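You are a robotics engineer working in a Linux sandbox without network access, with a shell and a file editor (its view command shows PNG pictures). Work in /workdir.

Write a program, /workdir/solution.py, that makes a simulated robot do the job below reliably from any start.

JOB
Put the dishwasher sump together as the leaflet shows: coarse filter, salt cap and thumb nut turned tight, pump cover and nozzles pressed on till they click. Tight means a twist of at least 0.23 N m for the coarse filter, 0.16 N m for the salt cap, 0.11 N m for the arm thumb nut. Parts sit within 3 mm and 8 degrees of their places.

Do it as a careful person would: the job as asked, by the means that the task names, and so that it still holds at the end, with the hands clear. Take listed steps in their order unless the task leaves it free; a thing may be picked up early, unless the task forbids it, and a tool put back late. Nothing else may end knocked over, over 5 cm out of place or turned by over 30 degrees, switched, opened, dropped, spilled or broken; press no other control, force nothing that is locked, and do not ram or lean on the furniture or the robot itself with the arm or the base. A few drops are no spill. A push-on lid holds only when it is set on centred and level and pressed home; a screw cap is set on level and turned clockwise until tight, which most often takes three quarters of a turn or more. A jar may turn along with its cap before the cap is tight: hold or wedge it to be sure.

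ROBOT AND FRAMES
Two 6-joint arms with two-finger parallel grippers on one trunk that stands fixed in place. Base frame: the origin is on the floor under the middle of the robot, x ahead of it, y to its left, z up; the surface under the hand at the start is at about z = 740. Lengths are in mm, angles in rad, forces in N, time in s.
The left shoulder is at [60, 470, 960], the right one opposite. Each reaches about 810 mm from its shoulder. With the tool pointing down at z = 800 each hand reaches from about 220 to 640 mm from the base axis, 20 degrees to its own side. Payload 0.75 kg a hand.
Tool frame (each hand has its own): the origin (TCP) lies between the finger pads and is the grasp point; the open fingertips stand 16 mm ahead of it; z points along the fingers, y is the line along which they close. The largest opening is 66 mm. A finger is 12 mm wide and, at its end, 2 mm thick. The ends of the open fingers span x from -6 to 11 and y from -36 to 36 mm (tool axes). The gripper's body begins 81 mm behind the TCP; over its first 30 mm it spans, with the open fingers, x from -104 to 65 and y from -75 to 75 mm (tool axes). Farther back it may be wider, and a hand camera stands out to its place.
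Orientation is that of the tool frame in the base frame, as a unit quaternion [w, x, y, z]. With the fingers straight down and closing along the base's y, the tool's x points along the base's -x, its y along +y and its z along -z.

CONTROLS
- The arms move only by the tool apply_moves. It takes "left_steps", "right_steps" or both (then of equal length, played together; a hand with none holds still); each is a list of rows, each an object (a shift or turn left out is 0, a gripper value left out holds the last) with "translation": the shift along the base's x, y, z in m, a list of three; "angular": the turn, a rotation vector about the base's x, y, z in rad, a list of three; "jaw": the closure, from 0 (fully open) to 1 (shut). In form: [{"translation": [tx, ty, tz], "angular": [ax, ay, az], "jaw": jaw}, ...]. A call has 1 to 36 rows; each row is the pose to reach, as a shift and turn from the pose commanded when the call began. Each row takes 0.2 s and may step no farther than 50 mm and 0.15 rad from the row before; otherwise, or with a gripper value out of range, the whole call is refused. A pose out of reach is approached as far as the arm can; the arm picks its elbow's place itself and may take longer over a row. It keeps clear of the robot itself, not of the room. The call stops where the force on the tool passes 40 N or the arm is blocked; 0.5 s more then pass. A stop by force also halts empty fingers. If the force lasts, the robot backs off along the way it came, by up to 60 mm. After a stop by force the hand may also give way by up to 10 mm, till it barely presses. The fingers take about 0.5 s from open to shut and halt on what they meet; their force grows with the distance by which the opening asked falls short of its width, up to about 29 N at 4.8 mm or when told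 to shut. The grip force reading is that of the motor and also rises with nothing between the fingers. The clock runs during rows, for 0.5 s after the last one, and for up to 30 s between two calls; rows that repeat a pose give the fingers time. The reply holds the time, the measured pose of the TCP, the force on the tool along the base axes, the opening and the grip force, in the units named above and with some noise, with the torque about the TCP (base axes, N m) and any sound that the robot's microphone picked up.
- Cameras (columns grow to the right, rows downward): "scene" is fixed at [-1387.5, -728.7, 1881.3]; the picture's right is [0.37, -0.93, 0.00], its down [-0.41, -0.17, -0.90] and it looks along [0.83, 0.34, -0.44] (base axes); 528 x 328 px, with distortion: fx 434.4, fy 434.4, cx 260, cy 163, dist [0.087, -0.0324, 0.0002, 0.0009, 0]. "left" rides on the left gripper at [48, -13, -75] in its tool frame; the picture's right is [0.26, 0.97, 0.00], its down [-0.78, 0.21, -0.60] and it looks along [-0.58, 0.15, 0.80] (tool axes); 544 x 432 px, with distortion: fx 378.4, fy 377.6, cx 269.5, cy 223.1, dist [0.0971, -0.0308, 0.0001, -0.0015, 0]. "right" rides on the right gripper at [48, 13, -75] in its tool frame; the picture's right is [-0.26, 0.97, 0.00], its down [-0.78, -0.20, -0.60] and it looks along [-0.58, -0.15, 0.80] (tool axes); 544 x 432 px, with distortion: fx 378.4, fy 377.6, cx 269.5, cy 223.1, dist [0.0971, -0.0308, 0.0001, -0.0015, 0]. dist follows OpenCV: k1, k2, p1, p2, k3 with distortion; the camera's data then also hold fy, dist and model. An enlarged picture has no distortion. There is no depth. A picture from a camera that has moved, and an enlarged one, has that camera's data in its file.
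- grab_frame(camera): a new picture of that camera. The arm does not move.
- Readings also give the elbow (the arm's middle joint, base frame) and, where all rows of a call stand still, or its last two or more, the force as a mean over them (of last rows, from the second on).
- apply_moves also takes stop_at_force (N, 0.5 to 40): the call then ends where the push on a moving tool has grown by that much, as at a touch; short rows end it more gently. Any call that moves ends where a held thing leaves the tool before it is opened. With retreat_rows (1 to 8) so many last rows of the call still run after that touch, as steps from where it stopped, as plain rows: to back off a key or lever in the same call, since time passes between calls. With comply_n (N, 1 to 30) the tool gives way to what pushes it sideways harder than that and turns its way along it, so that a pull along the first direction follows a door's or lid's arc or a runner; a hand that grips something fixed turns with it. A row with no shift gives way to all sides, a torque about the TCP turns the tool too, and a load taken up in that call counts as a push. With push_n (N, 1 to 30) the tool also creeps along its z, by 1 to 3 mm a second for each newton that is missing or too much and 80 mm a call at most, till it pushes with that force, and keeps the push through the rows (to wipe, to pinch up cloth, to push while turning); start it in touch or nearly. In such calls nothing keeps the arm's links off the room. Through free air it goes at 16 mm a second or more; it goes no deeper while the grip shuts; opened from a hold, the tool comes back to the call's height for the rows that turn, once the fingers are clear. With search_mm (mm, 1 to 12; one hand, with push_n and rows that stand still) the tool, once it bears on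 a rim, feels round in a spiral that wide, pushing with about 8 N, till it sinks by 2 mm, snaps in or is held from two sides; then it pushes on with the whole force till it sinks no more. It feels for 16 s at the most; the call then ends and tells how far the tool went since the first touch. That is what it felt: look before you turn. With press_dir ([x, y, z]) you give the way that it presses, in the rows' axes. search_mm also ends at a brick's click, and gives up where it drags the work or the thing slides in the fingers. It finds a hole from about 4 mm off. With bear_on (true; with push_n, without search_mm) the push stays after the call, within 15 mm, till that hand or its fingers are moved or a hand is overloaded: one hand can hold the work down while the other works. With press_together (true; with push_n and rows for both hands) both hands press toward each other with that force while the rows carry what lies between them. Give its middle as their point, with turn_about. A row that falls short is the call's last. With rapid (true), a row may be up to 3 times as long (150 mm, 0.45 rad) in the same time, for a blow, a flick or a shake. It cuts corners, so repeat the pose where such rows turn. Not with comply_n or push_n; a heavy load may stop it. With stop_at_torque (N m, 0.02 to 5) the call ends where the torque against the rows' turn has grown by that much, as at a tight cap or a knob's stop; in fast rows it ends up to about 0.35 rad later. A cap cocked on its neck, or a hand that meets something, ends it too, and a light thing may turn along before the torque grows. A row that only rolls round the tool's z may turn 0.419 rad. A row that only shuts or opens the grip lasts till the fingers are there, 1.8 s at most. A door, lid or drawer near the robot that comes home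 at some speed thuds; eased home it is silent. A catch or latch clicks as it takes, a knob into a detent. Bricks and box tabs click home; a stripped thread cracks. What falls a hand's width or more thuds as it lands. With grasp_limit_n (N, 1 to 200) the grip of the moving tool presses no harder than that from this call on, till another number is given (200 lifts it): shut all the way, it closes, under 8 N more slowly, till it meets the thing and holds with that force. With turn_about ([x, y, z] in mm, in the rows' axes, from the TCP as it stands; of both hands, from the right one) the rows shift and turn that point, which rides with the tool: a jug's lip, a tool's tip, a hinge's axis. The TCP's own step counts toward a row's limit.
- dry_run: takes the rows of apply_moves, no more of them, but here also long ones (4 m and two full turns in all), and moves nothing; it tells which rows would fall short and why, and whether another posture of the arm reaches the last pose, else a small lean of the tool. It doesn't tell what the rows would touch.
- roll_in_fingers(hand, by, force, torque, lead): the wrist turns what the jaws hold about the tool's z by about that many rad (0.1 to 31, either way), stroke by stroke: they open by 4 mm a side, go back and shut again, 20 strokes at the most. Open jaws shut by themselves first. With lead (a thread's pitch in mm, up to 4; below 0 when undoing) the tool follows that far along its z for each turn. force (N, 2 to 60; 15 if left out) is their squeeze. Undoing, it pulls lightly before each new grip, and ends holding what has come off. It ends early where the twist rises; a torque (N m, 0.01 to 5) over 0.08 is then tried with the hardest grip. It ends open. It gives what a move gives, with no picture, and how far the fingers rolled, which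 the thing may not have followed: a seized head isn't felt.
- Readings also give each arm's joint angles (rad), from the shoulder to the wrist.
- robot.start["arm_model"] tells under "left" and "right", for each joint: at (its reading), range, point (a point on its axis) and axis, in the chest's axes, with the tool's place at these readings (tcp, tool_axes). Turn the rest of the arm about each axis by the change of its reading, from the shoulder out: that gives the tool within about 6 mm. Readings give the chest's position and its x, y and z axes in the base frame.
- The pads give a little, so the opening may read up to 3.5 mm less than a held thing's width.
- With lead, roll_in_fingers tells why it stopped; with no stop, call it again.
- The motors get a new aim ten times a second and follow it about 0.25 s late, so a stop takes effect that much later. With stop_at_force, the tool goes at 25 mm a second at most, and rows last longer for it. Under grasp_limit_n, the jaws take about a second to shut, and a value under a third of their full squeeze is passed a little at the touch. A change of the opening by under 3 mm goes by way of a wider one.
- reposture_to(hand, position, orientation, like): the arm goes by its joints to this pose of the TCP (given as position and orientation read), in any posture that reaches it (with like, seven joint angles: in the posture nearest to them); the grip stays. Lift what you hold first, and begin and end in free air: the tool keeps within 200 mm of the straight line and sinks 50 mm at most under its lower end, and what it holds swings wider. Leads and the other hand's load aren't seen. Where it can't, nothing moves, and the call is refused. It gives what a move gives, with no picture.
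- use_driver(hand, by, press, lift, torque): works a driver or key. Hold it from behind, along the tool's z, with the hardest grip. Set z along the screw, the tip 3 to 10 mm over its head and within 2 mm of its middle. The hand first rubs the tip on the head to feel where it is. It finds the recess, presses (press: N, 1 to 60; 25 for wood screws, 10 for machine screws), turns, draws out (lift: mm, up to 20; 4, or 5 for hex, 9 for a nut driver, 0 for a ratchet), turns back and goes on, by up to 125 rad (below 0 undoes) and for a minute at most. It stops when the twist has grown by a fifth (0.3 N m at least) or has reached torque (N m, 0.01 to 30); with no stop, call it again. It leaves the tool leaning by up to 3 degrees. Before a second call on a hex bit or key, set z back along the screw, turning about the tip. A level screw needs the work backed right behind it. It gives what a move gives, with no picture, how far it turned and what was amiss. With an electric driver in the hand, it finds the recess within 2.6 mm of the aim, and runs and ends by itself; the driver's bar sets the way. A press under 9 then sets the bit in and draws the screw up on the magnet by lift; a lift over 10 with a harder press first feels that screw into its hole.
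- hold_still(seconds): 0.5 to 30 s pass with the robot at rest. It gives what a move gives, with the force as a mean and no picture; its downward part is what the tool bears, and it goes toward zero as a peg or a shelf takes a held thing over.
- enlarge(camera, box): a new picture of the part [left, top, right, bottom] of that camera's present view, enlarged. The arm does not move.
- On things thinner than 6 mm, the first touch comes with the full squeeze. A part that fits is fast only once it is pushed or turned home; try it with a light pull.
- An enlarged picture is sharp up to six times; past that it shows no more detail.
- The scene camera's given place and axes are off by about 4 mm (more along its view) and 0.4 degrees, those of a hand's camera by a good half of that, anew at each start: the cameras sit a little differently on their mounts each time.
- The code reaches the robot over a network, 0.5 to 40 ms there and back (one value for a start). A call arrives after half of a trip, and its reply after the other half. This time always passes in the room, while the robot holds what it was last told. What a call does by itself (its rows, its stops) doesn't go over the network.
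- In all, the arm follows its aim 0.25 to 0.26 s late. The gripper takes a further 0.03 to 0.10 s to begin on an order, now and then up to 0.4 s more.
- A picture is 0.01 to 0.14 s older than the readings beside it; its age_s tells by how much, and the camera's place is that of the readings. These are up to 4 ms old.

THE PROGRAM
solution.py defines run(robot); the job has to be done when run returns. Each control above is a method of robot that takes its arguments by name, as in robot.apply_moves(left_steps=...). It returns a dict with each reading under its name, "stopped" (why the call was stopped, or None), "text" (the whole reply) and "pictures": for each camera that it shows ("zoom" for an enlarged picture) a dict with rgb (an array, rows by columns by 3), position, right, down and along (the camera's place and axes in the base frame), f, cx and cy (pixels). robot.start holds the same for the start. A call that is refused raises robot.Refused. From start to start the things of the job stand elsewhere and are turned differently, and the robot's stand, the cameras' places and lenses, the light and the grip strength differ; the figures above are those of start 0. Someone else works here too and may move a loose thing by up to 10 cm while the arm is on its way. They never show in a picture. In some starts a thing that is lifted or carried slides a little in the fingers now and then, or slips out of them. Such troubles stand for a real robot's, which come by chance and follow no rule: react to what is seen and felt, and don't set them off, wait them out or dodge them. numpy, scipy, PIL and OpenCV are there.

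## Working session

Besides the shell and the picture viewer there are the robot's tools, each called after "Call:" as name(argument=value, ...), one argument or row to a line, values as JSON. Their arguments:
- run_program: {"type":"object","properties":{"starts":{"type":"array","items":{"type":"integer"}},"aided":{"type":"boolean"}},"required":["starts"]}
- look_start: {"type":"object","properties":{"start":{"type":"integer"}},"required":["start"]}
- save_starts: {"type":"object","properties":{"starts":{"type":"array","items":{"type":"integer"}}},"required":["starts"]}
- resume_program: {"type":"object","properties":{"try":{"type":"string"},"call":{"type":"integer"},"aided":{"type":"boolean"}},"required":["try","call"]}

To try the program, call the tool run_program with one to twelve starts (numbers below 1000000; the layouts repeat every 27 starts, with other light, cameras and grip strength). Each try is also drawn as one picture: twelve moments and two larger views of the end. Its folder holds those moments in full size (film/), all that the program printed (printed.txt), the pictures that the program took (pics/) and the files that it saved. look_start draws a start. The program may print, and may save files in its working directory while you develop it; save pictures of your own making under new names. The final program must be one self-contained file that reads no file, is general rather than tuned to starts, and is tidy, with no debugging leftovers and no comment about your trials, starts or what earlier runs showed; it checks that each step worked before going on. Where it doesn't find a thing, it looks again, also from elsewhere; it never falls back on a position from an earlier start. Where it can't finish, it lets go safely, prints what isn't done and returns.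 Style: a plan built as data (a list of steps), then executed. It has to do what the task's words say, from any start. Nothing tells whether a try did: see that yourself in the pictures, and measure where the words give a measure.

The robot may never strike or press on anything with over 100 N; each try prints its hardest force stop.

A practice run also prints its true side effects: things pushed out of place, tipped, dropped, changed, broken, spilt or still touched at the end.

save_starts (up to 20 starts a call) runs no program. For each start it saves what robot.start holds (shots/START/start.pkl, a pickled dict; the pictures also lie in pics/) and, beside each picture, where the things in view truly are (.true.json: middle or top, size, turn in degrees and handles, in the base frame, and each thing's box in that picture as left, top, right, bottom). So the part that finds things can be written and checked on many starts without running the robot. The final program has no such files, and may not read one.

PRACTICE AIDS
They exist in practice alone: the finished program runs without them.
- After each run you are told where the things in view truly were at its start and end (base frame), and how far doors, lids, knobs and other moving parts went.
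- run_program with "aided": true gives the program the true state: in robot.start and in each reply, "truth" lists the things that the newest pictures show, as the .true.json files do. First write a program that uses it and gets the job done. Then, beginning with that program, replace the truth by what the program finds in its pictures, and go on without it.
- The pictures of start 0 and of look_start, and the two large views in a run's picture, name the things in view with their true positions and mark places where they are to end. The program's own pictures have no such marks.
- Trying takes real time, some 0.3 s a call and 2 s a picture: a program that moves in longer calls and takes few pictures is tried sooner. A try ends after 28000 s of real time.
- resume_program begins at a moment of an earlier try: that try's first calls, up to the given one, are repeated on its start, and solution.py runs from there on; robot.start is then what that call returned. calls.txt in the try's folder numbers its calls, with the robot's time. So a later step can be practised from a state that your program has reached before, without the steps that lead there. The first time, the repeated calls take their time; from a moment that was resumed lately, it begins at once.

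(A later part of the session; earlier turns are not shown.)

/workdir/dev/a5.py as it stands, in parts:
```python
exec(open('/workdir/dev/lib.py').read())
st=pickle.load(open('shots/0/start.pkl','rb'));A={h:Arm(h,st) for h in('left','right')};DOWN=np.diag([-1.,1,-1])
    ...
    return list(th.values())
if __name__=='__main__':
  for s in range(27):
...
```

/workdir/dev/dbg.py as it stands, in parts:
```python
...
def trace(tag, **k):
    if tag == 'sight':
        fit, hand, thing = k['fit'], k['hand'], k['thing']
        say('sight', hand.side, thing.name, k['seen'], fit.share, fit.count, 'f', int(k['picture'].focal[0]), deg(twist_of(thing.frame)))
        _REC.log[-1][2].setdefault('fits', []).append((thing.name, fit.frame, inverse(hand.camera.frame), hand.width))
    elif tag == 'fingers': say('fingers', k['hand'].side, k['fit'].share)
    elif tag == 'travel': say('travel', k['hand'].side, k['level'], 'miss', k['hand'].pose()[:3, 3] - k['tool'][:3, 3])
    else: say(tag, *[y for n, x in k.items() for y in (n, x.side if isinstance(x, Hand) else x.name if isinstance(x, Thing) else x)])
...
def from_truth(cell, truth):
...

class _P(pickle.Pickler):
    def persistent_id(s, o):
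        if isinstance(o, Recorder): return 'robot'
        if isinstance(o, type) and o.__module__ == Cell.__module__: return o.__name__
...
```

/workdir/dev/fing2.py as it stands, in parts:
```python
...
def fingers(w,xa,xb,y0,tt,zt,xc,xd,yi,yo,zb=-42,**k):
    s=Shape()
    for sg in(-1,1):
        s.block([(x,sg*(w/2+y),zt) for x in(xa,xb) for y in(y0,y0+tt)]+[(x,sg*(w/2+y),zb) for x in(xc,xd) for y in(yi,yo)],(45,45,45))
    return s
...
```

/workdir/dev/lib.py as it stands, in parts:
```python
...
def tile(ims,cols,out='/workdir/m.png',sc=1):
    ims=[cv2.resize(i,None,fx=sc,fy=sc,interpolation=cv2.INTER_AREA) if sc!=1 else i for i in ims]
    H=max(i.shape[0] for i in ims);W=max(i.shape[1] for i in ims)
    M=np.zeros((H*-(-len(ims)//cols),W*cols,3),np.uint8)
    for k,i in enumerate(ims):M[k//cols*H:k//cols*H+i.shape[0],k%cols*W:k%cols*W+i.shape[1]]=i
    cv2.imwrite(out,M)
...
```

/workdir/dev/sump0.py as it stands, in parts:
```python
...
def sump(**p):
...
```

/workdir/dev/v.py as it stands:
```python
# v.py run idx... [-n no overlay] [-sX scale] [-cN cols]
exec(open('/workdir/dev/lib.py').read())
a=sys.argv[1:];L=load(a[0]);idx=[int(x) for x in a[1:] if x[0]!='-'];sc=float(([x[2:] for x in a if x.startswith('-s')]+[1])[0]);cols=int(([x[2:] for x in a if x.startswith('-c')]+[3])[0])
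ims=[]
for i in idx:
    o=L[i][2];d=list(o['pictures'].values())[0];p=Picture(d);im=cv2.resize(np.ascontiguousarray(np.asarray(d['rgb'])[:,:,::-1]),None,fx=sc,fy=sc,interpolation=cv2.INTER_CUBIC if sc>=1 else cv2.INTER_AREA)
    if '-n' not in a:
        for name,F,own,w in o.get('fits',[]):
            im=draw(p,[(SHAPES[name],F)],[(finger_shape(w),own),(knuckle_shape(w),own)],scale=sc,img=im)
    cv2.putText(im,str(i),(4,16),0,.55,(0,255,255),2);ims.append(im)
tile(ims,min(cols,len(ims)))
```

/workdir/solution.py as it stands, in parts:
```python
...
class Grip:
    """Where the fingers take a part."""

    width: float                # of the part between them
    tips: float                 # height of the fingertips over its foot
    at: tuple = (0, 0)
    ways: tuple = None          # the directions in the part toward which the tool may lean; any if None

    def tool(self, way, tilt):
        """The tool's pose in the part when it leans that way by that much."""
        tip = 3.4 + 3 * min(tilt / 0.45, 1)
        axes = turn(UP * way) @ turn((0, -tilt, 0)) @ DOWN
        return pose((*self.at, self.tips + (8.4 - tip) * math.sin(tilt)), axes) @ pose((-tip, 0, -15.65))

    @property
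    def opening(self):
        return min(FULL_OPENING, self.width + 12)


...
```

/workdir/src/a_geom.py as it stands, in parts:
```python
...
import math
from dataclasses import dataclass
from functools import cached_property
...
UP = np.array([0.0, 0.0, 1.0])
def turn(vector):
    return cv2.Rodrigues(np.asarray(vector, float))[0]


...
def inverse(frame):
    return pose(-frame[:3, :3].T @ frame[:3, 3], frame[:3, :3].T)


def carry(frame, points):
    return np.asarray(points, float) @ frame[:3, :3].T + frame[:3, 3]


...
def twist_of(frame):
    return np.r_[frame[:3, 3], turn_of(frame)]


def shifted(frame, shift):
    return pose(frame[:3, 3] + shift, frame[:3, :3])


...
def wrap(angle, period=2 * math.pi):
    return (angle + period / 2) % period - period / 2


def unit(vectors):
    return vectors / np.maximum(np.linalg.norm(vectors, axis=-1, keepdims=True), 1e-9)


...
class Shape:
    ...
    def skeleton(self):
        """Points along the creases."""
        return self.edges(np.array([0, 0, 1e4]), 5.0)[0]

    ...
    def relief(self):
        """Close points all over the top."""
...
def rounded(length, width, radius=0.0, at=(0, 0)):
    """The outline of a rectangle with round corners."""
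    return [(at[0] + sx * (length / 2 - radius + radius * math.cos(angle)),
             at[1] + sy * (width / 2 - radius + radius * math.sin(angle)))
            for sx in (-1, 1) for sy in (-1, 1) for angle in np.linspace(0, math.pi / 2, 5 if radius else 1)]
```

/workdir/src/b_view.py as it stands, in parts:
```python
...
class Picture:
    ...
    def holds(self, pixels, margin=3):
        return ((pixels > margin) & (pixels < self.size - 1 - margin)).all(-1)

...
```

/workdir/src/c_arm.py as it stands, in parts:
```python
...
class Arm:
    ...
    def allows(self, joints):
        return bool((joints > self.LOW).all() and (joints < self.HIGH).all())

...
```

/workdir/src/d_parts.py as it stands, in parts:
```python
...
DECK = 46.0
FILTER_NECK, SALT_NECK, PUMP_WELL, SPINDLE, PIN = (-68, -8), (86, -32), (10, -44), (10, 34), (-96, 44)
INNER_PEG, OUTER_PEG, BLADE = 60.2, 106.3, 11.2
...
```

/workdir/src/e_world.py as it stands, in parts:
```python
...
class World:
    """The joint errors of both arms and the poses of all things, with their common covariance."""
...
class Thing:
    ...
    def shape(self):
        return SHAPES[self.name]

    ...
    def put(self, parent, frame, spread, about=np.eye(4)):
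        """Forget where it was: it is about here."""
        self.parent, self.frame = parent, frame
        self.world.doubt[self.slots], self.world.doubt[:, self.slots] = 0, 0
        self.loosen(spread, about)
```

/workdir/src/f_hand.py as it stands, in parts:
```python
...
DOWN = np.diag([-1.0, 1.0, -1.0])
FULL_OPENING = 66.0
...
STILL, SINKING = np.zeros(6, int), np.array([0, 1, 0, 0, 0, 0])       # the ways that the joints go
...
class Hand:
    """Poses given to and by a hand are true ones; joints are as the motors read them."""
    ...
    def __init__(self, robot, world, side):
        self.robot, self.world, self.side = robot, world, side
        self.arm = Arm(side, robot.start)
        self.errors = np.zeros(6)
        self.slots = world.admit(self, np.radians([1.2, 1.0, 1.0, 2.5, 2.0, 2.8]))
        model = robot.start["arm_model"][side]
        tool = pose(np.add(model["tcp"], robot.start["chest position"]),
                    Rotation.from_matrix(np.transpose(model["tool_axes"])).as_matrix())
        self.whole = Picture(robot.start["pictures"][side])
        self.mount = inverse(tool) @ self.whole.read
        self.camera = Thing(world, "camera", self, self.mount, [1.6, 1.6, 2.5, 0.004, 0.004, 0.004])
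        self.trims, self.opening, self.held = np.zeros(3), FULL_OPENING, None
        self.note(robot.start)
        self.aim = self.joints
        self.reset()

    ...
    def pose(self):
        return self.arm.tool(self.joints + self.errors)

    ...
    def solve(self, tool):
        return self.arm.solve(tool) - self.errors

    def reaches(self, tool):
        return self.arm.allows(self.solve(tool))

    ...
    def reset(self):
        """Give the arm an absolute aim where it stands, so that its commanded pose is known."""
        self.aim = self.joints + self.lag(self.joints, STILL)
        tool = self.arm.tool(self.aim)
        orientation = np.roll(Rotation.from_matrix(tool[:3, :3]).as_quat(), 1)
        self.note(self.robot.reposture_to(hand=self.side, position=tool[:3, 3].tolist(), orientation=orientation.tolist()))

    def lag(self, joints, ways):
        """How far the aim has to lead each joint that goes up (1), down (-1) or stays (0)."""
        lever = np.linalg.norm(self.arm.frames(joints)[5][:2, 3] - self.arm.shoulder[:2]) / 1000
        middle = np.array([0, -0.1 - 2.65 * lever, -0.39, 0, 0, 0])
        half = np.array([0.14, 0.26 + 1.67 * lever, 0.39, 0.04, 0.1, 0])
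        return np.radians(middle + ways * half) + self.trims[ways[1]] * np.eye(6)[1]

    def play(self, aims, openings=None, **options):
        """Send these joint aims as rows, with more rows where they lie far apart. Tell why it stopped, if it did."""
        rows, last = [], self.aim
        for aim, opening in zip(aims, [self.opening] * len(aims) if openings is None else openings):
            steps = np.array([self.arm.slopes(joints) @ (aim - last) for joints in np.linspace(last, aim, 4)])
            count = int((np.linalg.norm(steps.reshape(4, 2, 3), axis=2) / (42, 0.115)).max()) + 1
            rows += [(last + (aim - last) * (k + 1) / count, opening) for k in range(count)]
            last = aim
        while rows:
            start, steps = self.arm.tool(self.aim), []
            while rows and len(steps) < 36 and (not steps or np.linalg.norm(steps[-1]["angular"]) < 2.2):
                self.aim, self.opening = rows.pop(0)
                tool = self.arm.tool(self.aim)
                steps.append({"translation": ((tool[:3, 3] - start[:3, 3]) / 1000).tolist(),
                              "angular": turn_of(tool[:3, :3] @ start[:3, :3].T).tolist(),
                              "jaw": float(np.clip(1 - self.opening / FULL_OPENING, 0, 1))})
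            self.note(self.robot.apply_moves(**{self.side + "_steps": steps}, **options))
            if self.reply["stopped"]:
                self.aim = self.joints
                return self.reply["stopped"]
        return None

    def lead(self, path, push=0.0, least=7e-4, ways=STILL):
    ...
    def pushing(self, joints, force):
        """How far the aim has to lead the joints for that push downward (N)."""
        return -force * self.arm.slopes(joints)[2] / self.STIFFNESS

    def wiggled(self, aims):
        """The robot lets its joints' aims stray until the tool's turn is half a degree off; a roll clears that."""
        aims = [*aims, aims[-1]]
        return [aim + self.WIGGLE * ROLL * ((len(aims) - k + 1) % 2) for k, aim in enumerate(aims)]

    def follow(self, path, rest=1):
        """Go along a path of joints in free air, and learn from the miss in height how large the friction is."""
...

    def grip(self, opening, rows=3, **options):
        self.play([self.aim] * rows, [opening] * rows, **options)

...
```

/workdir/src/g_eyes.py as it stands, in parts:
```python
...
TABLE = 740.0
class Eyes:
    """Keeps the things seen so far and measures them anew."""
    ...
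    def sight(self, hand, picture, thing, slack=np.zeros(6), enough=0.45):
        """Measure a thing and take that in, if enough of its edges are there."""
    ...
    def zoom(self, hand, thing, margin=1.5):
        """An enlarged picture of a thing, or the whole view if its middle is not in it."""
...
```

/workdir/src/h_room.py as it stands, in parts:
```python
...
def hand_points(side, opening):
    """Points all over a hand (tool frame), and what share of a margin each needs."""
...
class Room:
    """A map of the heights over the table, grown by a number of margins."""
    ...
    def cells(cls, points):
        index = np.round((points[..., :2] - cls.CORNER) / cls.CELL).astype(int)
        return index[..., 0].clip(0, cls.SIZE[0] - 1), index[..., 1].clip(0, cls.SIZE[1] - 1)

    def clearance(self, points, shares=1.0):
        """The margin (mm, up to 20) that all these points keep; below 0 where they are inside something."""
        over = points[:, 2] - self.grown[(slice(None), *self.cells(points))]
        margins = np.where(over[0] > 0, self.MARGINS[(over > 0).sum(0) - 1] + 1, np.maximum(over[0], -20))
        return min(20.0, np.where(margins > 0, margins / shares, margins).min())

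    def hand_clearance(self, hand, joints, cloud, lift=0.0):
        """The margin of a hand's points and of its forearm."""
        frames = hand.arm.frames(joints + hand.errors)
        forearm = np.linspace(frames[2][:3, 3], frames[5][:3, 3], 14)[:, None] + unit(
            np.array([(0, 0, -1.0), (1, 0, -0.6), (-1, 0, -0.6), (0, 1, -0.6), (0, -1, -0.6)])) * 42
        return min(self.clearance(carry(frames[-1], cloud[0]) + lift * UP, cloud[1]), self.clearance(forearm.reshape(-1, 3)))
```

```bash
cd /workdir; cp -r src src_v1; python3 - <<'E'
import re
p='src/f_hand.py';s=open(p).read()
s=s.replace('''            if self.reply["stopped"]:
                self.aim = self.joints
                return self.reply["stopped"]
        return None
''','''            self.clicked |= "heard: snap" in self.reply["text"]
            stopped = self.reply["stopped"] or "out of reach" in self.reply["text"] and "out of reach"
            if stopped:
                self.reset()
                return stopped
        return None
''')
s=s.replace("self.trims, self.opening, self.held = np.zeros(3), FULL_OPENING, None","self.trims, self.opening, self.held, self.clicked = np.zeros(3), FULL_OPENING, None, False")
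s=s.replace('''    def grip(self, opening''','''    def sink(self, point, floor, patience, careful):
        """Go straight down till a point of the tool is as low as the floor, or trails its aim by the patience (mm).
        Tell how far over the floor it stays. Steps are short above the height that is given as careful."""
        first, lead, asked = self.pose(), self.aim - self.joints, 0.0
        while True:
            height = carry(self.pose(), point)[2]
            behind = asked - (carry(first, point)[2] - height)
            trace("sink", over=height - floor, behind=behind, force=self.force, aside=(carry(self.pose(), point) - carry(first, point))[:2])
            if height <= floor or behind > patience or self.clicked:
                return height - floor
            asked += 3.5 if height > careful else np.clip(height - floor - behind, 3.5, 14)
            aim = self.solve(shifted(first, -asked * UP)) + lead
            if not np.isfinite(aim).all() or self.play(self.wiggled([aim]) + [aim]):
                return carry(self.pose(), point)[2] - floor

    def relax(self):
        """Stop pushing."""
        self.play([self.joints + self.lag(self.joints, STILL)] * 2)

    def grip(self, opening''')
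open(p,'w').write(s)
E
cat > src/i_work.py <<'E'

# ---------------------------------------------------------------- moving about the table

class Trouble(Exception):
    """Something did not work."""


class Cell:
    """The robot at its table."""

    def __init__(self, robot):
        self.robot, self.world = robot, World()
        self.eyes = Eyes(self.world)
        self.hands = [Hand(robot, self.world, side) for side in ("left", "right")]
        self.fixed = np.full(Room.SIZE, TABLE - 1, np.float32)

    def room(self, *without):
        held = [hand.held for hand in self.hands]
        return Room(self.fixed, [thing for thing in self.eyes.things if thing not in (*without, *held)])

    @staticmethod
    def cloud(hand):
        """The points of a hand and of what it holds."""
        points, shares = hand_points(hand.side, max(hand.width, hand.opening))
        if hand.held:
            load = carry(hand.held.frame, hand.held.shape.skeleton)
            points, shares = np.vstack([points, load]), np.r_[shares, np.ones(len(load))]
        return points, np.maximum(shares, 0.7)

    @staticmethod
    def raised(hand, joints, height):
        """The joints for the same tool at that height, drawn toward the shoulder where it doesn't reach."""
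        tool = hand.arm.tool(joints + hand.errors)
        inward = unit((hand.arm.shoulder - tool[:3, 3]) * (1, 1, 0))
        for back in range(0, 200, 3):
            lifted = hand.solve(shifted(tool, max(0, height - tool[2, 3]) * UP + back * inward))
            if hand.arm.allows(lifted) or not back and height <= tool[2, 3]:
                return lifted
        return joints

    def rise(self, hand, height):
        start = hand.pose()[2, 3]
        steps = np.linspace(0, height, int(height / 9) + 2)[1:]
        self.check(hand, hand.follow([self.raised(hand, hand.joints, start + step) for step in steps]))

    @staticmethod
    def check(hand, stopped):
        if stopped:
            raise Trouble(f"the {hand.side} arm was stopped: {stopped}")

    def travel(self, hand, tool, rest=3):
        """Go up as far as needed, over, and down to a pose."""
        room, cloud, goal = self.room(), self.cloud(hand), hand.solve(tool)
        if not np.isfinite(goal).all():
            raise Trouble(f"the {hand.side} hand doesn't reach")
        heights = hand.pose()[2, 3], tool[2, 3]
        for level in np.arange(min(heights), max(*heights, 1000) + 20, 15):
            first, last = self.raised(hand, hand.joints, level), self.raised(hand, goal, level)
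            over = np.linspace(first, last, int(max(abs(last - first) / (0.03, 0.04, 0.05, 0.1, 0.1, 0.15))) + 2)
            if all(room.hand_clearance(hand, joints, cloud) >= 15 for joints in over):
                break
        up = [self.raised(hand, hand.joints, height) for height in np.arange(level, heights[0] + 1, -28)[::-1]]
        down = [self.raised(hand, goal, height) for height in np.arange(level, heights[1] + 1, -28)]
        stopped = hand.follow([*up, *down, goal], rest)
        trace("travel", hand=hand, level=level, tool=tool)
        self.check(hand, stopped)

    def park(self, hand):
        tool = pose((330, math.copysign(420, hand.arm.shoulder[1]), 1080), DOWN)
        if math.dist(hand.pose()[:3, 3], tool[:3, 3]) > 50:
            self.travel(hand, tool, rest=0)

    def make_way(self, hand):
        """Park the other hand."""
        self.park(self.hands[hand is self.hands[0]])

    def vantage(self, hand, target, distance, azimuth, tilt=0.0):
        """A clear pose, as near as can be to the given one, from which the camera sees a point above the fingers."""
        room, cloud = self.room(), self.cloud(hand)
        radial = math.atan2(*(target - hand.arm.shoulder)[1::-1])
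        options = itertools.product((0, 30, 60, 100, 150, 220), (0, 0.3, 0.6, 1), np.arange(-0.3, 1.0, 0.1))
        for farther, swing, lean in sorted(options, key=lambda o: o[0] / 150 + o[1] + abs(o[2] - tilt)):
            axes = turn(UP * (azimuth + swing * wrap(radial - azimuth))) @ turn((0, -lean, 0)) @ DOWN
            eye = pose(axes=axes) @ hand.camera.frame
            tool = pose(target - carry(eye, (distance + farther) * unit(np.array([0, -0.28, 1]))), axes)
            if hand.reaches(tool) and room.hand_clearance(hand, hand.solve(tool), cloud) >= 15:
                return tool
        raise Trouble(f"the {hand.side} hand has no place to look from")

    def inspect(self, hand, thing, slack, azimuth, tilt=0.0):
        """Go and measure a thing from near by."""
        distance = np.clip(3 * thing.shape.radius, 135, 230)
        self.travel(hand, self.vantage(hand, carry(thing.pose(), thing.shape.middle), distance, azimuth, tilt))
        return self.eyes.sight(hand, self.eyes.zoom(hand, thing), thing, slack)
E
cat > src/j_route.py <<'E'

# ---------------------------------------------------------------- choosing hand and grip

TILTS = np.radians([0, 6, 12, 18, 24, 30, 35, 40, 45, 50, 55])
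ALL_ROUND = tuple(np.radians(np.arange(-180, 180, 10)))


@dataclass(frozen=True)
class Grip:
    """Where the fingers take a part."""

    width: float                # of the part between them
    tips: float                 # height of the fingertips over its foot
    at: tuple = (0, 0)
    ways: tuple = ALL_ROUND     # the directions in the part toward which the tool may lean
    period: float = 1e-9        # the turn after which the part fits again

    def tool(self, way, tilt):
        """The tool's pose in the part when it leans that way by that much."""
        tip = 3.4 + 3 * min(tilt / 0.45, 1)
        axes = turn(UP * way) @ turn((0, -tilt, 0)) @ DOWN
        return pose((*self.at, self.tips + (8.4 - tip) * math.sin(tilt)), axes) @ pose((-tip, 0, -15.65))

    @property
    def opening(self):
        return min(FULL_OPENING, self.width + 12)


@dataclass(frozen=True)
class Leg:
    """One carry: who takes the part and how, and where it is set down (on its seat if there is no spot)."""

    merit: float
    hand: Hand
    tilt: float
    way: float
    yaw: float                  # of the part in its seat or spot
    spot: np.ndarray = None


class Router:
    """Finds the best way to carry a part to its seat: at one go, or by a spot on the table where it changes hands."""

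    CHANGE = 7.0

    def __init__(self, cell, thing, grip):
        self.cell, self.thing, self.grip, self.room = cell, thing, grip, cell.room(thing)
        self.clouds = {hand: hand_points(hand.side, grip.opening) for hand in cell.hands}

    def rate(self, hand, tool, hover):
        """How well a hand can come down to a pose from that much higher: its margin less some costs."""
        joints, above = hand.solve(tool), hand.solve(shifted(tool, hover * UP))
        if not (hand.arm.allows(joints) and hand.arm.allows(above)):
            return -math.inf
        margin, elbow = self.room.hand_clearance(hand, joints, self.clouds[hand], lift=2.0), min(joints[2], above[2])
        return (min(margin, 14) - 14 - 3 * max(0, 5 - margin) - 0.8 * abs(joints[5]) - 2 * abs(joints[3])
                - 16 * max(0, 0.85 - elbow))

    def ratings(self, frame, hover, tilt_cost):
        """For each hand, the rating of each tilt and way with the part at this pose."""
        return {hand: np.array([[self.rate(hand, frame @ self.grip.tool(way, tilt), hover) - tilt_cost * tilt * (1 + tilt)
                                 for way in self.grip.ways] for tilt in TILTS]) for hand in self.cell.hands}

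    def leg(self, here, there, spot=None):
        ways, legs = np.array(self.grip.ways), []
        yaws = ways - ways[:, None]
        for hand in self.cell.hands:
            merits = np.where(abs(wrap(yaws, self.grip.period)) < 1e-6, here[hand][:, :, None] + there[hand][:, None], -np.inf)
            tilt, first, second = np.unravel_index(merits.argmax(), merits.shape)
            legs.append(Leg(merits.max(), hand, TILTS[tilt], ways[first], yaws[first, second], spot))
        return max(legs, key=lambda leg: leg.merit)

    def spots(self, count):
        """Free places for the part on the table, the roomiest and nearest to both hands first."""
        free = cv2.distanceTransform((self.room.grown[0] < TABLE).astype(np.uint8), cv2.DIST_L2, 5) * Room.CELL
        yaws = np.arange(0, self.grip.period, math.pi / 6)
        feet, found = self.thing.shape.relief[::7], []
        for x, y, yaw in itertools.product(range(290, 520, 15), range(-240, 241, 15), yaws):
            spot = pose((x, y, TABLE), yaw=yaw)
            points = carry(spot, feet)
            gap = free[Room.cells(points)].min()
            if gap > 12 and points[:, 0].min() > 255:
                stretch = max(math.dist((x, y), hand.arm.shoulder[:2]) for hand in self.cell.hands)
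                found.append((min(gap, 45) - 0.2 * max(0, stretch - 570), spot))
        chosen = []
        for _, spot in sorted(found, key=lambda item: -item[0]):
            if len(chosen) < count and all(np.linalg.norm(twist_of(inverse(other) @ spot) / (45, 45, 1, 1, 1, 0.4)) > 1
                                           for other in chosen):
                chosen.append(spot)
        return chosen

    def first_leg(self, seat, entry):
        """The first leg of the best route; its merit is that of the whole route."""
        here, there = self.ratings(self.thing.pose(), 30, 2), self.ratings(seat, entry + 22, 10)
        best = self.leg(here, there)
        hope = sum(max(table.max() for table in ratings.values()) for ratings in (here, there)) - self.CHANGE
        for spot in self.spots(6 if self.grip.ways is ALL_ROUND else 60) if hope > best.merit else ():
            between = self.ratings(spot, 30, 2)
            first = self.leg(here, between, spot)
            merit = first.merit + self.leg(between, there).merit - self.CHANGE
            if merit > best.merit:
                best = replace(first, merit=merit)
        return best

    def stroke_length(self, hand, axis, tool):
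        """How far (rad) a hand at this pose can turn clockwise round an upright axis."""
        for angle in np.arange(0.05, 5, 0.1):
            joints = hand.solve(axis @ pose(yaw=-angle) @ inverse(axis) @ tool)
            if (not hand.arm.allows(joints) or joints[2] < 0.62
                    or self.room.hand_clearance(hand, joints, self.clouds[hand], lift=2.0) < 4):
                break
        return max(0.0, angle - 0.1)

    def best_stroke(self):
        """The hand, tilt and way from which the part, where it is, can be turned farthest."""
        frame, legs = self.thing.pose(), []
        for hand, ratings in self.ratings(frame, 22, 0).items():
            for tilt, row in zip(TILTS, ratings):
                good = row > -17
                for k in np.flatnonzero(good & ~np.roll(good, -1)):
                    length = self.stroke_length(hand, frame, frame @ self.grip.tool(self.grip.ways[k], tilt))
                    legs.append(Leg(math.log(min(length, 3) + 1e-3) - 1.2 * tilt, hand, tilt, self.grip.ways[k], -length))
        return max(legs, key=lambda leg: leg.merit, default=None)
E
sed -i 's/^from dataclasses import dataclass$/from dataclasses import dataclass, replace/' src/a_geom.py
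cat > src/w_plan.py <<'E'

# ---------------------------------------------------------------- the plan

@dataclass(frozen=True)
class Step:
    part: str
    grip: Grip
    base: str           # what it goes on
    seat: tuple         # where its foot ends in the base
    entry: float        # how far over the seat its foot is when it first meets the base
    click: bool = False
    twist: float = 0.0  # N m, for a part that is turned tight


ARM_WAYS = tuple(side + swing for side in (-math.pi, 0) for swing in (-0.45, -0.22, 0, 0.22, 0.45))
NOZZLE_GRIP = Grip(16, 3)

PLAN = [
    Step("seal", Grip(61, -1), "sump", (*FILTER_NECK, DECK + 1.5), 9),
    Step("impeller", Grip(12.6, 14), "sump", (*PUMP_WELL, DECK), 15.4),
    Step("flat screen", Grip(32, 6, (10, 42), (-math.pi / 2, math.pi / 2), 2 * math.pi), "sump", (-68, 0, 50.2), 6.6),
    Step("pump cover", Grip(50.8, 12), "sump", (*PUMP_WELL, DECK), 10, click=True),
    Step("fine filter", Grip(45.6, 50), "sump", (*FILTER_NECK, 10), 46.5),
    Step("salt cap", Grip(56.4, 5), "sump", (*SALT_NECK, 56.3), 5.4, twist=0.16),
    Step("bearing ring", Grip(27.6, 2), "sump", (*SPINDLE, 84), 32.3),
    Step("coarse filter", Grip(51.2, 44), "sump", (*FILTER_NECK, 22.7), 45.3, twist=0.23),
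    Step("spray arm", Grip(37, 3, (0, 0), ARM_WAYS, math.pi), "sump", (*SPINDLE, 93), 23.3),
    Step("thumb nut", Grip(29.6, 4), "sump", (*SPINDLE, 106), 10.3, twist=0.11),
    Step("blue nozzle", NOZZLE_GRIP, "spray arm", (INNER_PEG, 0, BLADE), 7.8, click=True),
    Step("blue nozzle", NOZZLE_GRIP, "spray arm", (-INNER_PEG, 0, BLADE), 7.8, click=True),
    Step("orange nozzle", NOZZLE_GRIP, "spray arm", (OUTER_PEG, 0, BLADE), 7.8, click=True),
    Step("orange nozzle", NOZZLE_GRIP, "spray arm", (-OUTER_PEG, 0, BLADE), 7.8, click=True),
]
E
cat > dev/c1.py <<'E'
# offline route check over layouts
exec(open('/workdir/dev/lib.py').read())
_t=trace;exec(open('/workdir/dev/dbg.py').read().split('class _P')[0]);trace=_t
def truth(s):
    th={}
    for c in ['scene','left','right']:
        for t in json.load(open(f'/workdir/shots/{s}/pics/000_{c}.true.json'))['things']:th[(t['name'],tuple(t['centre']))]=t
    return list(th.values())
class Fake:
    def __init__(s,n): s.start=pickle.load(open(f'/workdir/shots/{n}/start.pkl','rb'))
    def reposture_to(s,**k): return s.start
def make(n):
    c=Cell(Fake(n));from_truth(c,truth(n));return c
if __name__=='__main__':
  for n in map(int,sys.argv[1:]):
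    c=make(n);out=[];t0=time.time();bases={t.name:t for t in c.eyes.things}
    for st in PLAN:
        cands=[t for t in c.eyes.things if t.name==st.part and t.parent is c.eyes.table]
        if not cands: out.append('-');continue
        base=bases.get(st.base)
        if base is None: continue
        txt=''
        for k in range(3):
            leg,th=max(((Router(c,t,st.grip).first_leg(base.pose()@pose(st.seat),st.entry),t) for t in cands),key=lambda x:x[0].merit)
            txt+=f'{leg.hand.side[0].upper()}{np.degrees(leg.tilt):.0f}'
            if k==0:m=leg.merit
            if leg.spot is None: th.put(base,pose(st.seat,yaw=leg.yaw),np.zeros(6));break
            th.put(c.eyes.table,inverse(c.eyes.table.frame)@leg.spot@pose(yaw=leg.yaw),np.zeros(6));cands=[th]
        if st.twist:
            b=Router(c,th,st.grip).best_stroke();txt+=f'/{b.hand.side[0]}{np.degrees(b.tilt):.0f}:{-np.degrees(b.yaw):.0f}' if b else '/none'
        out.append(f'{st.part.split()[0][:4]} {txt}'+(f'({m:.0f})' if m<-25 else ''))
    print(n,' '.join(out),f'{time.time()-t0:.0f}s',flush=True)
E
(python3 dev/c1.py $(seq 0 13) > /tmp/a.txt 2>&1 & python3 dev/c1.py $(seq 14 26) > /tmp/b.txt 2>&1; wait); cat /tmp/a.txt /tmp/b.txt
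```

```text
0 seal L6 impe R50L12(-77) flat L24 pump R18 fine L6 salt R12/r18:146 bear R40 coar R18L6/l0:135 spra L30 thum L30/l35:83 blue R24 blue L18 oran R18 - 6s
1 seal L18 impe R6 flat L45(-28) pump R6 fine L18 salt R0/r0:278 bear R18 coar R24/l30:106 spra R24 thum R24/r30:112 blue R12 blue R30 oran R12 oran L24 4s
2 seal L12 impe L45R12(-88) flat L30 pump R12 fine L18 salt R6/r0:278 bear R30 coar R35/l18:117 spra R30 thum R30/r35:89 blue L30 blue R18 oran L24 oran R12 9s
3 seal L12 impe L24 flat L30 pump R0L18 fine L18 salt R18/r24:106 bear L35 coar R30L18/l24:129 spra L40 thum L35/l50:89 blue L30 blue R35 oran L24 oran L0R24 6s
4 seal L12 impe R18 flat L30 pump R18 fine L12 salt R6/r0:278 bear R30 coar R0L18/l18:129 spra R30 thum L35/r35:77 blue R18 blue L24 oran R12 - 5s
5 seal L24 impe R0L6 flat L0L40(-33) pump R30L6 fine L24 salt R6L6/l0:278 - coar L35/l24:66 spra L24 thum R30/l30:117 blue L12 blue R0L30 oran R12 oran R0L40(-25) 9s
6 seal L0 impe L6 flat L12 pump R6L6 fine L6 salt L18/l30:129 bear L18 coar R18L12/l0:278 spra L30 thum L24/l35:112 blue L18 - oran L12 - 7s
7 seal L0 impe L24 flat L12 pump R0L6 fine L6 salt L18/l30:117 bear L24 coar R30L6/l0:278 spra L0L24 thum L24/l30:100 blue R35 blue L18 oran R24 oran R0L12 9s
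8 seal L18 impe R6 flat L35 pump R6 fine L18 salt R0/r0:278 bear R24 coar R30/l24:106 spra R24 thum R24/r30:95 blue R18 blue L30 oran R12 oran R45(-127) 5s
9 seal L0 impe L6 flat L12 pump L6 fine L0 salt R18/r24:100 - coar R18L0/l0:278 spra L18 thum L35/l30:112 blue R35 - oran R30 oran L18 4s
10 seal R18 impe R0 flat L30R18 pump R0 fine R12 salt R0/r0:278 bear R6 coar R12/r24:163 spra R6 thum R12/r0:146 - - oran R0 - 3s
11 seal L0 impe R0L6 flat L12 pump L18 fine L6 salt R30/r30:117 bear L24 coar R6L6/l0:278 spra L24 thum L24/l35:106 blue L35 blue R12L18 oran R24 oran L18 7s
12 seal L12 impe R18L12 flat L24 pump R0L12 fine L12 salt R30/l35:83 bear L30 coar R30L12/l18:158 spra L35 thum L30/l40:89 blue L24 blue R45 oran R0L18 oran L50(-135) 9s
13 seal L18 impe L24 flat L35 pump R24 fine L24 salt R12/r18:129 bear R40 coar R6L24/l24:100 spra L0R40(-26) thum R40/r45:60 blue R30 blue L30 oran R24 oran R0L30 7s
14 seal L0R12 impe R12 flat L30R24(-31) pump R0 fine R30 salt R6/r0:278 bear R24 coar R12/r18:140 spra L0R40(-29) thum R24/r30:112 blue R24 blue L0R24 oran R24 - 9s
15 seal L24 impe R0 flat L0L45(-34) pump R0 fine R24 salt R0/r0:278 bear R18 coar R24/r24:100 spra R45(-132) thum R18/r18:117 blue R24 blue R6 oran L30 oran L0R0 8s
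16 seal L6R18 impe R40 flat L0(-inf) pump R35(-36) fine R30 salt R45/l55:32(-29) bear R24 coar R24/r24:95 spra R24 thum R24/r35:117 blue R18 blue R35 oran R12 oran R35 5s
17 seal L0 impe R6L6 flat L12 pump R50L6 fine L0 salt R30/l30:106 bear L24 coar L12/l0:278 spra L24 thum L24/l35:112 blue L30 blue R0L12 oran L40 oran L6 8s
18 seal L30R6 impe R30 flat L18R18 pump R35 fine R12 salt R0L30/l35:72 bear R18 coar R40/r18:163 spra R18 thum R18/r30:123 blue L0R6 - oran R0 oran L18 8s
19 seal L0 impe R30L0 flat L0 pump R0L0 fine L0 salt L12/l0:278 bear R12L6 coar R45L0/l0:278 spra L6 thum L12/l0:278 blue L40 - oran L24 oran R0L0 9s
20 seal L45 impe R30 flat L0(-inf) pump R24 fine L45 salt R18/r30:129 bear R40(-28) coar R50/l50:37(-25) spra R50(-34) thum R45/r55:66 blue R35 blue R55(-35) oran R30 oran L55(-29) 8s
21 seal L30 impe R6 flat L0(-inf) pump R18 fine R24 salt R0/r0:278 - coar R24/r24:72 spra R24 - blue R30 - oran L35 oran R6 4s
22 seal L24 impe R18 flat L0(-inf) pump R6 fine L24 salt R0/r0:278 bear R24 coar R24/l35:106 spra R24 thum R24/r30:106 blue R12 blue R30 oran R6 oran R40(-125) 4s
23 seal L12 impe L18 flat L24 pump R30 fine L12 salt R18/r24:123 - coar R6L12/l18:146 spra R0L35 thum R45/l45:89 blue L24 blue L0R30 oran L18 oran R30 9s
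24 seal L12 impe R30 flat L24 pump R30 fine L12 salt R12/r18:117 bear L35 coar R0L12/l12:140 spra L35 thum R0L30/l40:83 blue R30 - oran R24 oran L18 5s
25 seal L6 impe R12 flat L24 pump R12 fine L12 salt R0/r0:278 bear R30 coar R6L12/l30:163 spra R30 thum R30/r40:95 blue R24 blue L45(-127) oran L45R18 oran R45L12(-128) 9s
26 seal L6 impe R0L12 flat L24 pump L12 fine L12 salt R18/r24:106 bear L30 coar R30L12/l12:169 spra L0L30 thum L40/l40:95 blue R40 blue L24 oran R30 oran L18 8s
```

Call:
save_starts(
  starts=[30,31,32,33,34,35,36,37,38,39,40,41,42,43,44,45,46,47,48,49],
)

```text
shots/30: start.pkl, pics/000_scene.true.json, pics/000_right.true.json, pics/000_left.true.json
shots/31: start.pkl, pics/000_scene.true.json, pics/000_right.true.json, pics/000_left.true.json
shots/32: start.pkl, pics/000_scene.true.json, pics/000_right.true.json, pics/000_left.true.json
shots/33: start.pkl, pics/000_scene.true.json, pics/000_right.true.json, pics/000_left.true.json
shots/34: start.pkl, pics/000_scene.true.json, pics/000_right.true.json, pics/000_left.true.json
shots/35: start.pkl, pics/000_scene.true.json, pics/000_right.true.json, pics/000_left.true.json
shots/36: start.pkl, pics/000_scene.true.json, pics/000_right.true.json, pics/000_left.true.json
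shots/37: start.pkl, pics/000_scene.true.json, pics/000_right.true.json, pics/000_left.true.json
shots/38: start.pkl, pics/000_scene.true.json, pics/000_right.true.json, pics/000_left.true.json
shots/39: start.pkl, pics/000_scene.true.json, pics/000_right.true.json, pics/000_left.true.json
shots/40: start.pkl, pics/000_scene.true.json, pics/000_right.true.json, pics/000_left.true.json
shots/41: start.pkl, pics/000_scene.true.json, pics/000_right.true.json, pics/000_left.true.json
shots/42: start.pkl, pics/000_scene.true.json, pics/000_right.true.json, pics/000_left.true.json
shots/43: start.pkl, pics/000_scene.true.json, pics/000_right.true.json, pics/000_left.true.json
shots/44: start.pkl, pics/000_scene.true.json, pics/000_right.true.json, pics/000_left.true.json
shots/45: start.pkl, pics/000_scene.true.json, pics/000_right.true.json, pics/000_left.true.json
shots/46: start.pkl, pics/000_scene.true.json, pics/000_right.true.json, pics/000_left.true.json
shots/47: start.pkl, pics/000_scene.true.json, pics/000_right.true.json, pics/000_left.true.json
shots/48: start.pkl, pics/000_scene.true.json, pics/000_right.true.json, pics/000_left.true.json
shots/49: start.pkl, pics/000_scene.true.json, pics/000_right.true.json, pics/000_left.true.json
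```

Call:
save_starts(
  starts=[50,51,52,53,54,58,59,60,63,64,68,72,73,75,77,78],
)

```text
shots/50: start.pkl, pics/000_scene.true.json, pics/000_right.true.json, pics/000_left.true.json
shots/51: start.pkl, pics/000_scene.true.json, pics/000_right.true.json, pics/000_left.true.json
shots/52: start.pkl, pics/000_scene.true.json, pics/000_right.true.json, pics/000_left.true.json
shots/53: start.pkl, pics/000_scene.true.json, pics/000_right.true.json, pics/000_left.true.json
shots/54: start.pkl, pics/000_scene.true.json, pics/000_right.true.json, pics/000_left.true.json
shots/58: start.pkl, pics/000_scene.true.json, pics/000_right.true.json, pics/000_left.true.json
shots/59: start.pkl, pics/000_scene.true.json, pics/000_right.true.json, pics/000_left.true.json
shots/60: start.pkl, pics/000_scene.true.json, pics/000_right.true.json, pics/000_left.true.json
shots/63: start.pkl, pics/000_scene.true.json, pics/000_right.true.json, pics/000_left.true.json
shots/64: start.pkl, pics/000_scene.true.json, pics/000_right.true.json, pics/000_left.true.json
shots/68: start.pkl, pics/000_scene.true.json, pics/000_right.true.json, pics/000_left.true.json
shots/72: start.pkl, pics/000_scene.true.json, pics/000_right.true.json, pics/000_left.true.json
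shots/73: start.pkl, pics/000_scene.true.json, pics/000_right.true.json, pics/000_left.true.json
shots/75: start.pkl, pics/000_scene.true.json, pics/000_right.true.json, pics/000_left.true.json
shots/77: start.pkl, pics/000_scene.true.json, pics/000_right.true.json, pics/000_left.true.json
shots/78: start.pkl, pics/000_scene.true.json, pics/000_right.true.json, pics/000_left.true.json
```

```bash
cd /workdir; python3 - <<'E'
import json,os,math,pickle,collections
out={}
for s in range(27):
    th=[];sumps=[]
    for n in (s,s+27,s+54):
        if not os.path.isdir(f'shots/{n}'):continue
        for c in ['scene','left','right']:
            for t in json.load(open(f'shots/{n}/pics/000_{c}.true.json'))['things']:
                if t['name']=='dishwasher sump':sumps.append(tuple(t['centre'][:2]))
                if not any(u['name']==t['name'] and math.dist(u['centre'],t['centre'])<30 for u in th): th.append(t)
    out[s]=th;cnt=collections.Counter(t['name'] for t in th)
    need={'sump seal':1,'flat screen':1,'fine filter':1,'pump impeller':1,'bearing ring':1,'spray arm':1,'coarse filter':1,'pump cover':1,'salt cap':1,'arm thumb nut':1,'blue nozzle':2,'orange nozzle':2}
    print(s,set(sumps),{k:cnt[k]-v for k,v in need.items() if cnt[k]!=v})
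pickle.dump(out,open('dev/layouts.pkl','wb'))
print(collections.Counter((t['name'],tuple(t['size'])) for th in out.values() for t in th if t['name'] not in need and t['name'] not in('dishwasher sump','seal rest')))
E
```

```text
0 {(525.0, 35.0)} {'orange nozzle': -1}
1 {(519.0, -60.0)} {}
2 {(521.0, -18.0), (521.0, -17.0)} {}
3 {(565.0, 51.0)} {}
4 {(523.0, 4.0)} {}
5 {(526.0, 72.0)} {'bearing ring': -1}
6 {(545.0, 102.0)} {}
7 {(532.0, 83.0)} {}
8 {(522.0, -43.0)} {}
9 {(525.0, 85.0)} {}
10 {(525.0, -165.0)} {}
11 {(532.0, 76.0), (532.0, 77.0)} {}
12 {(575.0, 85.0)} {}
13 {(565.0, 8.0)} {}
14 {(535.0, -95.0)} {}
15 {(507.0, -78.0), (507.0, -77.0)} {}
16 {(612.0, -102.0)} {}
17 {(554.0, 114.0)} {}
18 {(537.0, -46.0)} {}
19 {(507.0, 160.0)} {}
20 {(636.0, -64.0)} {}
21 {(540.0, -80.0)} {}
22 {(525.0, -65.0)} {}
23 {(550.0, 32.0)} {}
24 {(544.0, 45.0)} {'blue nozzle': -1}
25 {(510.0, -9.0)} {}
26 {(548.0, 56.0)} {}
Counter({('yellow baby bottle', (48.0, 48.0, 112.0)): 19, ('trap cup', (59.0, 59.0, 47.0)): 12, ('green baby bottle', (48.0, 48.0, 112.0)): 6, ('bottle teat', (34.0, 33.0, 36.0)): 6, ('outlet pipe', (32.0, 32.0, 75.0)): 5, ('dip tube', (36.0, 36.0, 68.0)): 1, ('trap body', (105.0, 57.0, 75.0)): 1})
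```

```bash
cd /workdir; cat > dev/c2.py <<'E'
exec(open('/workdir/dev/c1.py').read().split("if __name__")[0])
LAY=pickle.load(open('/workdir/dev/layouts.pkl','rb'));truth=lambda s:LAY[s%27]
def best_pick(c,t,grip):
    r=Router(c,t,grip);R=r.ratings(t.pose(),25,0);h=max(R,key=lambda h:R[h].max());i,j=np.unravel_index(R[h].argmax(),R[h].shape)
    if not np.isfinite(R[h].max()):return -999,h.side[0],0,-99
    tool=t.pose()@grip.tool(grip.ways[j],TILTS[i])
    return R[h].max(),h.side[0],round(np.degrees(TILTS[i])),r.room.hand_clearance(h,h.solve(tool),r.clouds[h],2.0)
if __name__=='__main__':
  for n in range(27):
    c=make(n);out=[];sump=[t for t in c.eyes.things if t.name=='sump'][0]
    for t in c.eyes.things:
        st=[s for s in PLAN if s.part==t.name]
        if not st:continue
        g=st[0].grip;b=best_pick(c,t,g)
        if b[0]<-14:
            top=t.shape.skeleton[:,2].max();g2=replace(g,tips=max(g.tips,{'spray arm':7,'coarse filter':46,'impeller':20,'flat screen':12,'seal':-1}.get(t.name,top-7)))
            b2=best_pick(c,t,g2)
            out.append(f"{t.name} {carry(inverse(sump.pose()),t.pose()[:3,3])[:2].round()} {b[1]}{b[2]} m{b[3]:.0f} -> {b2[1]}{b2[2]} m{b2[3]:.0f};")
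    if out:print(n,*out)
E
python3 dev/c2.py; python3 dev/v.py 014 $(grep "sight.*flat screen" runs/014_start0/trace.txt | sed 's/^\[\([0-9]*\)\].*/\1/' | head -4) -n -c2
```

```text
0 impeller [ 79. 133.] r50 m-6 -> r50 m1;
2 impeller [-54. 120.] l45 m-10 -> l45 m-4;
8 orange nozzle [ 77. 139.] r35 m-1 -> r35 m11;
10 orange nozzle [-19. 113.] r24 m-18 -> r24 m-9;
12 orange nozzle [-96. 100.] l30 m-15 -> l30 m-6;
15 spray arm [ 14. 141.] r50 m-20 -> r45 m-17;
16 flat screen [195. -42.] l0 m-99 -> l0 m-99;
22 flat screen [-213.   54.] l0 m-99 -> l0 m-99; orange nozzle [ 16. 115.] r40 m-20 -> r40 m-11;
25 blue nozzle [-27. 144.] l50 m-20 -> l45 m-16; orange nozzle [ 77. 126.] r40 m-12 -> r40 m-3;Traceback (most recent call last):
  File "/workdir/dev/v.py", line 11, in <module>
    tile(ims,min(cols,len(ims)))
    ~~~~^^^^^^^^^^^^^^^^^^^^^^^^
  File "<string>", line 15, in tile
ValueError: max() iterable argument is empty
```

View /workdir/m.png

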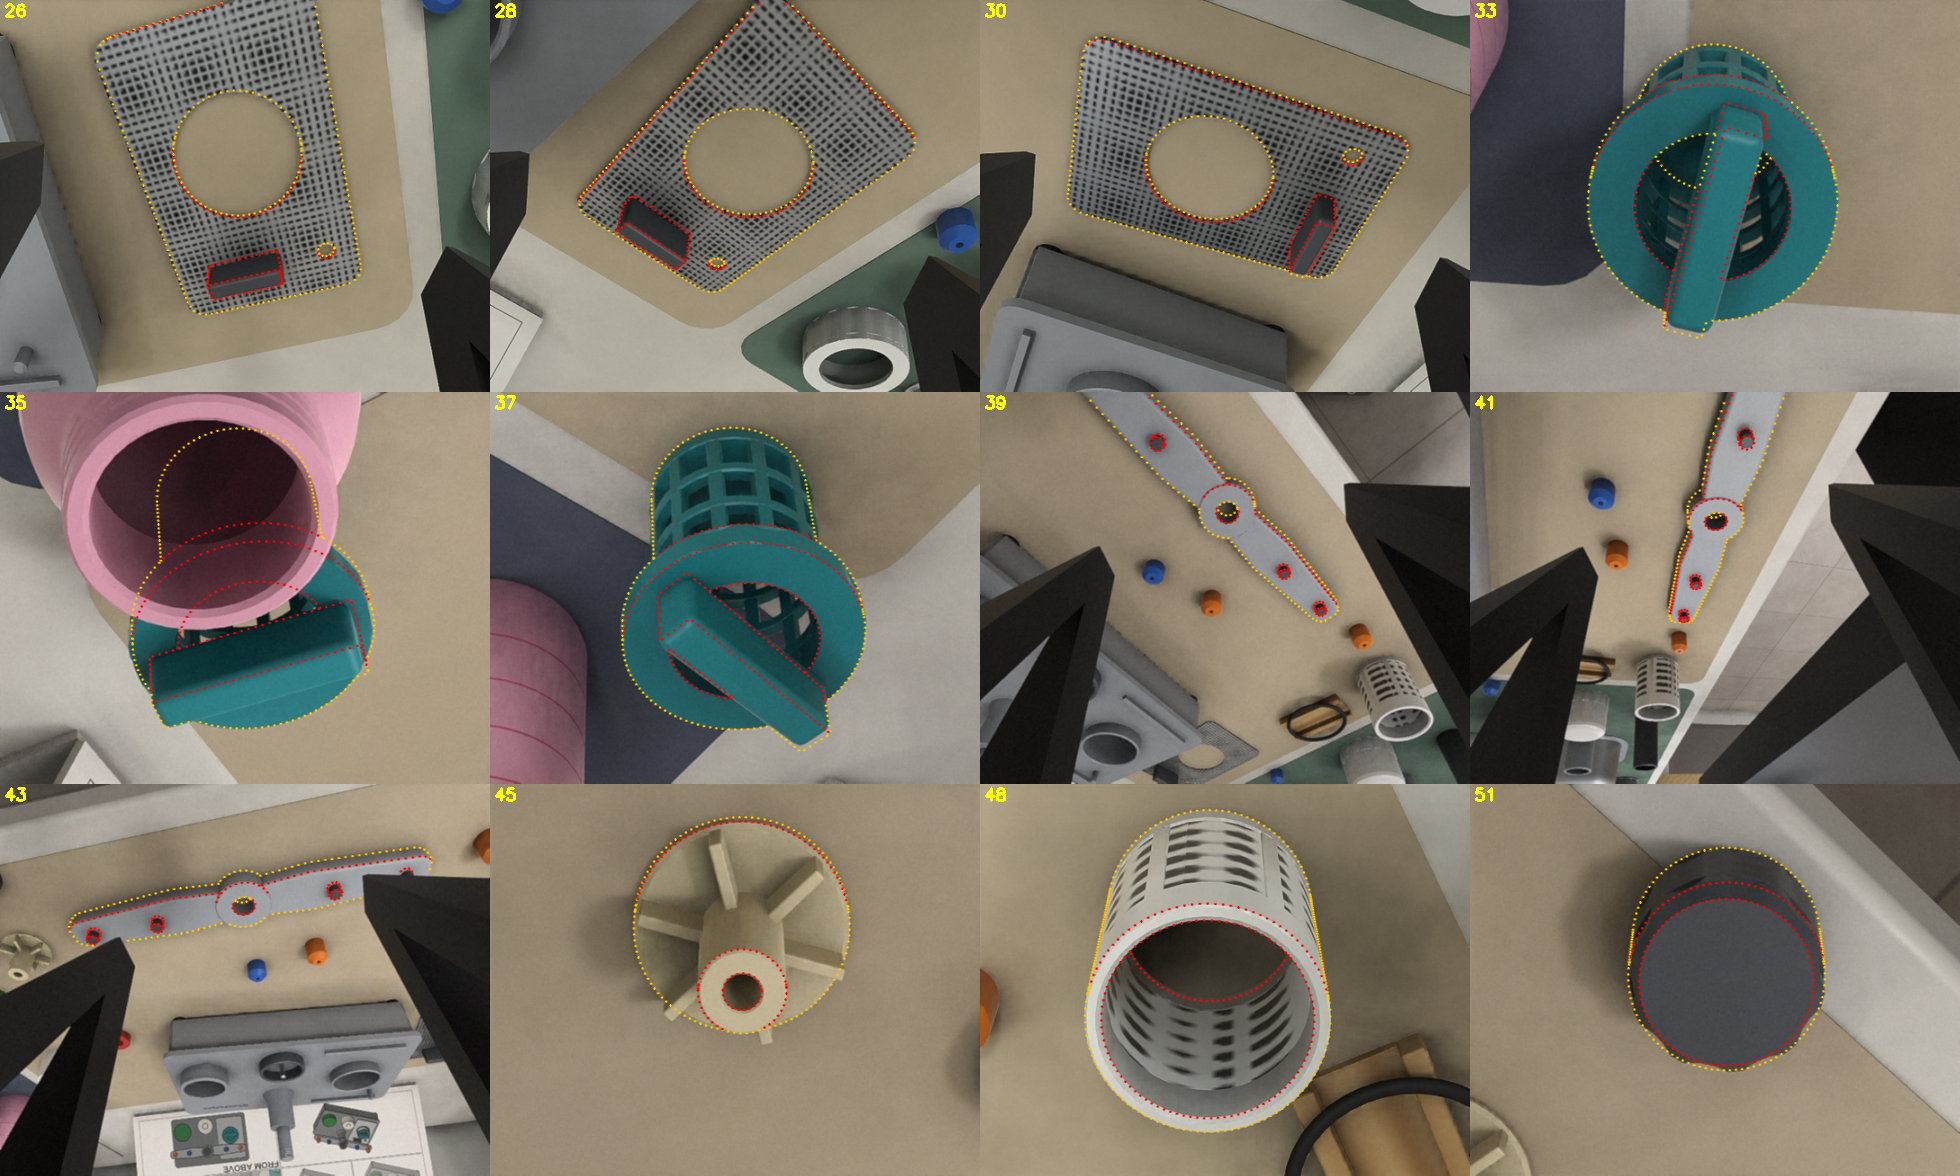

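```bash
cd /workdir; cat > dev/c3.py <<'E'
exec(open('/workdir/dev/c2.py').read().split("if __name__")[0])
import matplotlib
E
python3 - <<'E'
exec(open('/workdir/dev/c2.py').read().split("if __name__")[0])
ims=[]
for n in (0,2,8,10,12,15,22,25):
    c=make(n);sump=[t for t in c.eyes.things if t.name=='sump'][0];F0=sump.frame.copy();hard=[]
    for t in c.eyes.things:
        st=[s for s in PLAN if s.part==t.name]
        if not st or t.name=='flat screen':continue
        g=st[0].grip;top=t.shape.skeleton[:,2].max();g2=replace(g,tips=max(g.tips,{'spray arm':7,'coarse filter':46,'impeller':19,'seal':-1}.get(t.name,top-8)))
        if best_pick(c,t,g2)[3]<4:hard.append((t,g2))
    room=c.room(sump);im=np.clip((c.room().grown[0]-738)*3,0,255).astype(np.uint8)[::-1,::-1][80:370,100:540];im=cv2.cvtColor(255-im,cv2.COLOR_GRAY2BGR)
    ring=np.array([(x,y,0) for x,y in rounded(240,150,10)]);ring=sump.shape.skeleton[abs(sump.shape.skeleton[:,2]-41.2)<.1]*[1,1,0]
    for dx in range(-90,31,15):
        for dy in range(-90,91,15):
            sump.frame=shifted(F0,(dx,dy,0))
            blocked=any(room.clearance(carry(shifted(sump.pose(),(-dx*s,-dy*s,0)),ring)+4*UP)<3 for s in(0,.33,.66))
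            m=min([best_pick(c,t,g)[3] for t,g in hard]+[20])
            col=(0,180,0) if m>=5 else (0,200,255) if m>=1 else (0,0,255)
            i,j=Room.cells(sump.pose()[:3,3]);cv2.circle(im,(int(639-j-100),int(419-i-80)),3,col,1 if blocked else -1)
    sump.frame=F0
    for t,g in hard:i,j=Room.cells(t.pose()[:3,3]);cv2.circle(im,(int(639-j-100),int(419-i-80)),9,(255,0,255),1)
    i,j=Room.cells(sump.pose()[:3,3]);cv2.circle(im,(int(639-j-100),int(419-i-80)),23,(255,0,0),1)
    cv2.putText(im,str(n),(5,20),0,.7,(0,0,0),2);ims.append(im)
tile(ims,4)
E
```

```text
Traceback (most recent call last):
  File "<stdin>", line 1, in <module>
  File "<string>", line 1
    exec(open('/workdir/dev/c1.py').read().split("
                                                 ^
SyntaxError: unterminated string literal (detected at line 1)
```

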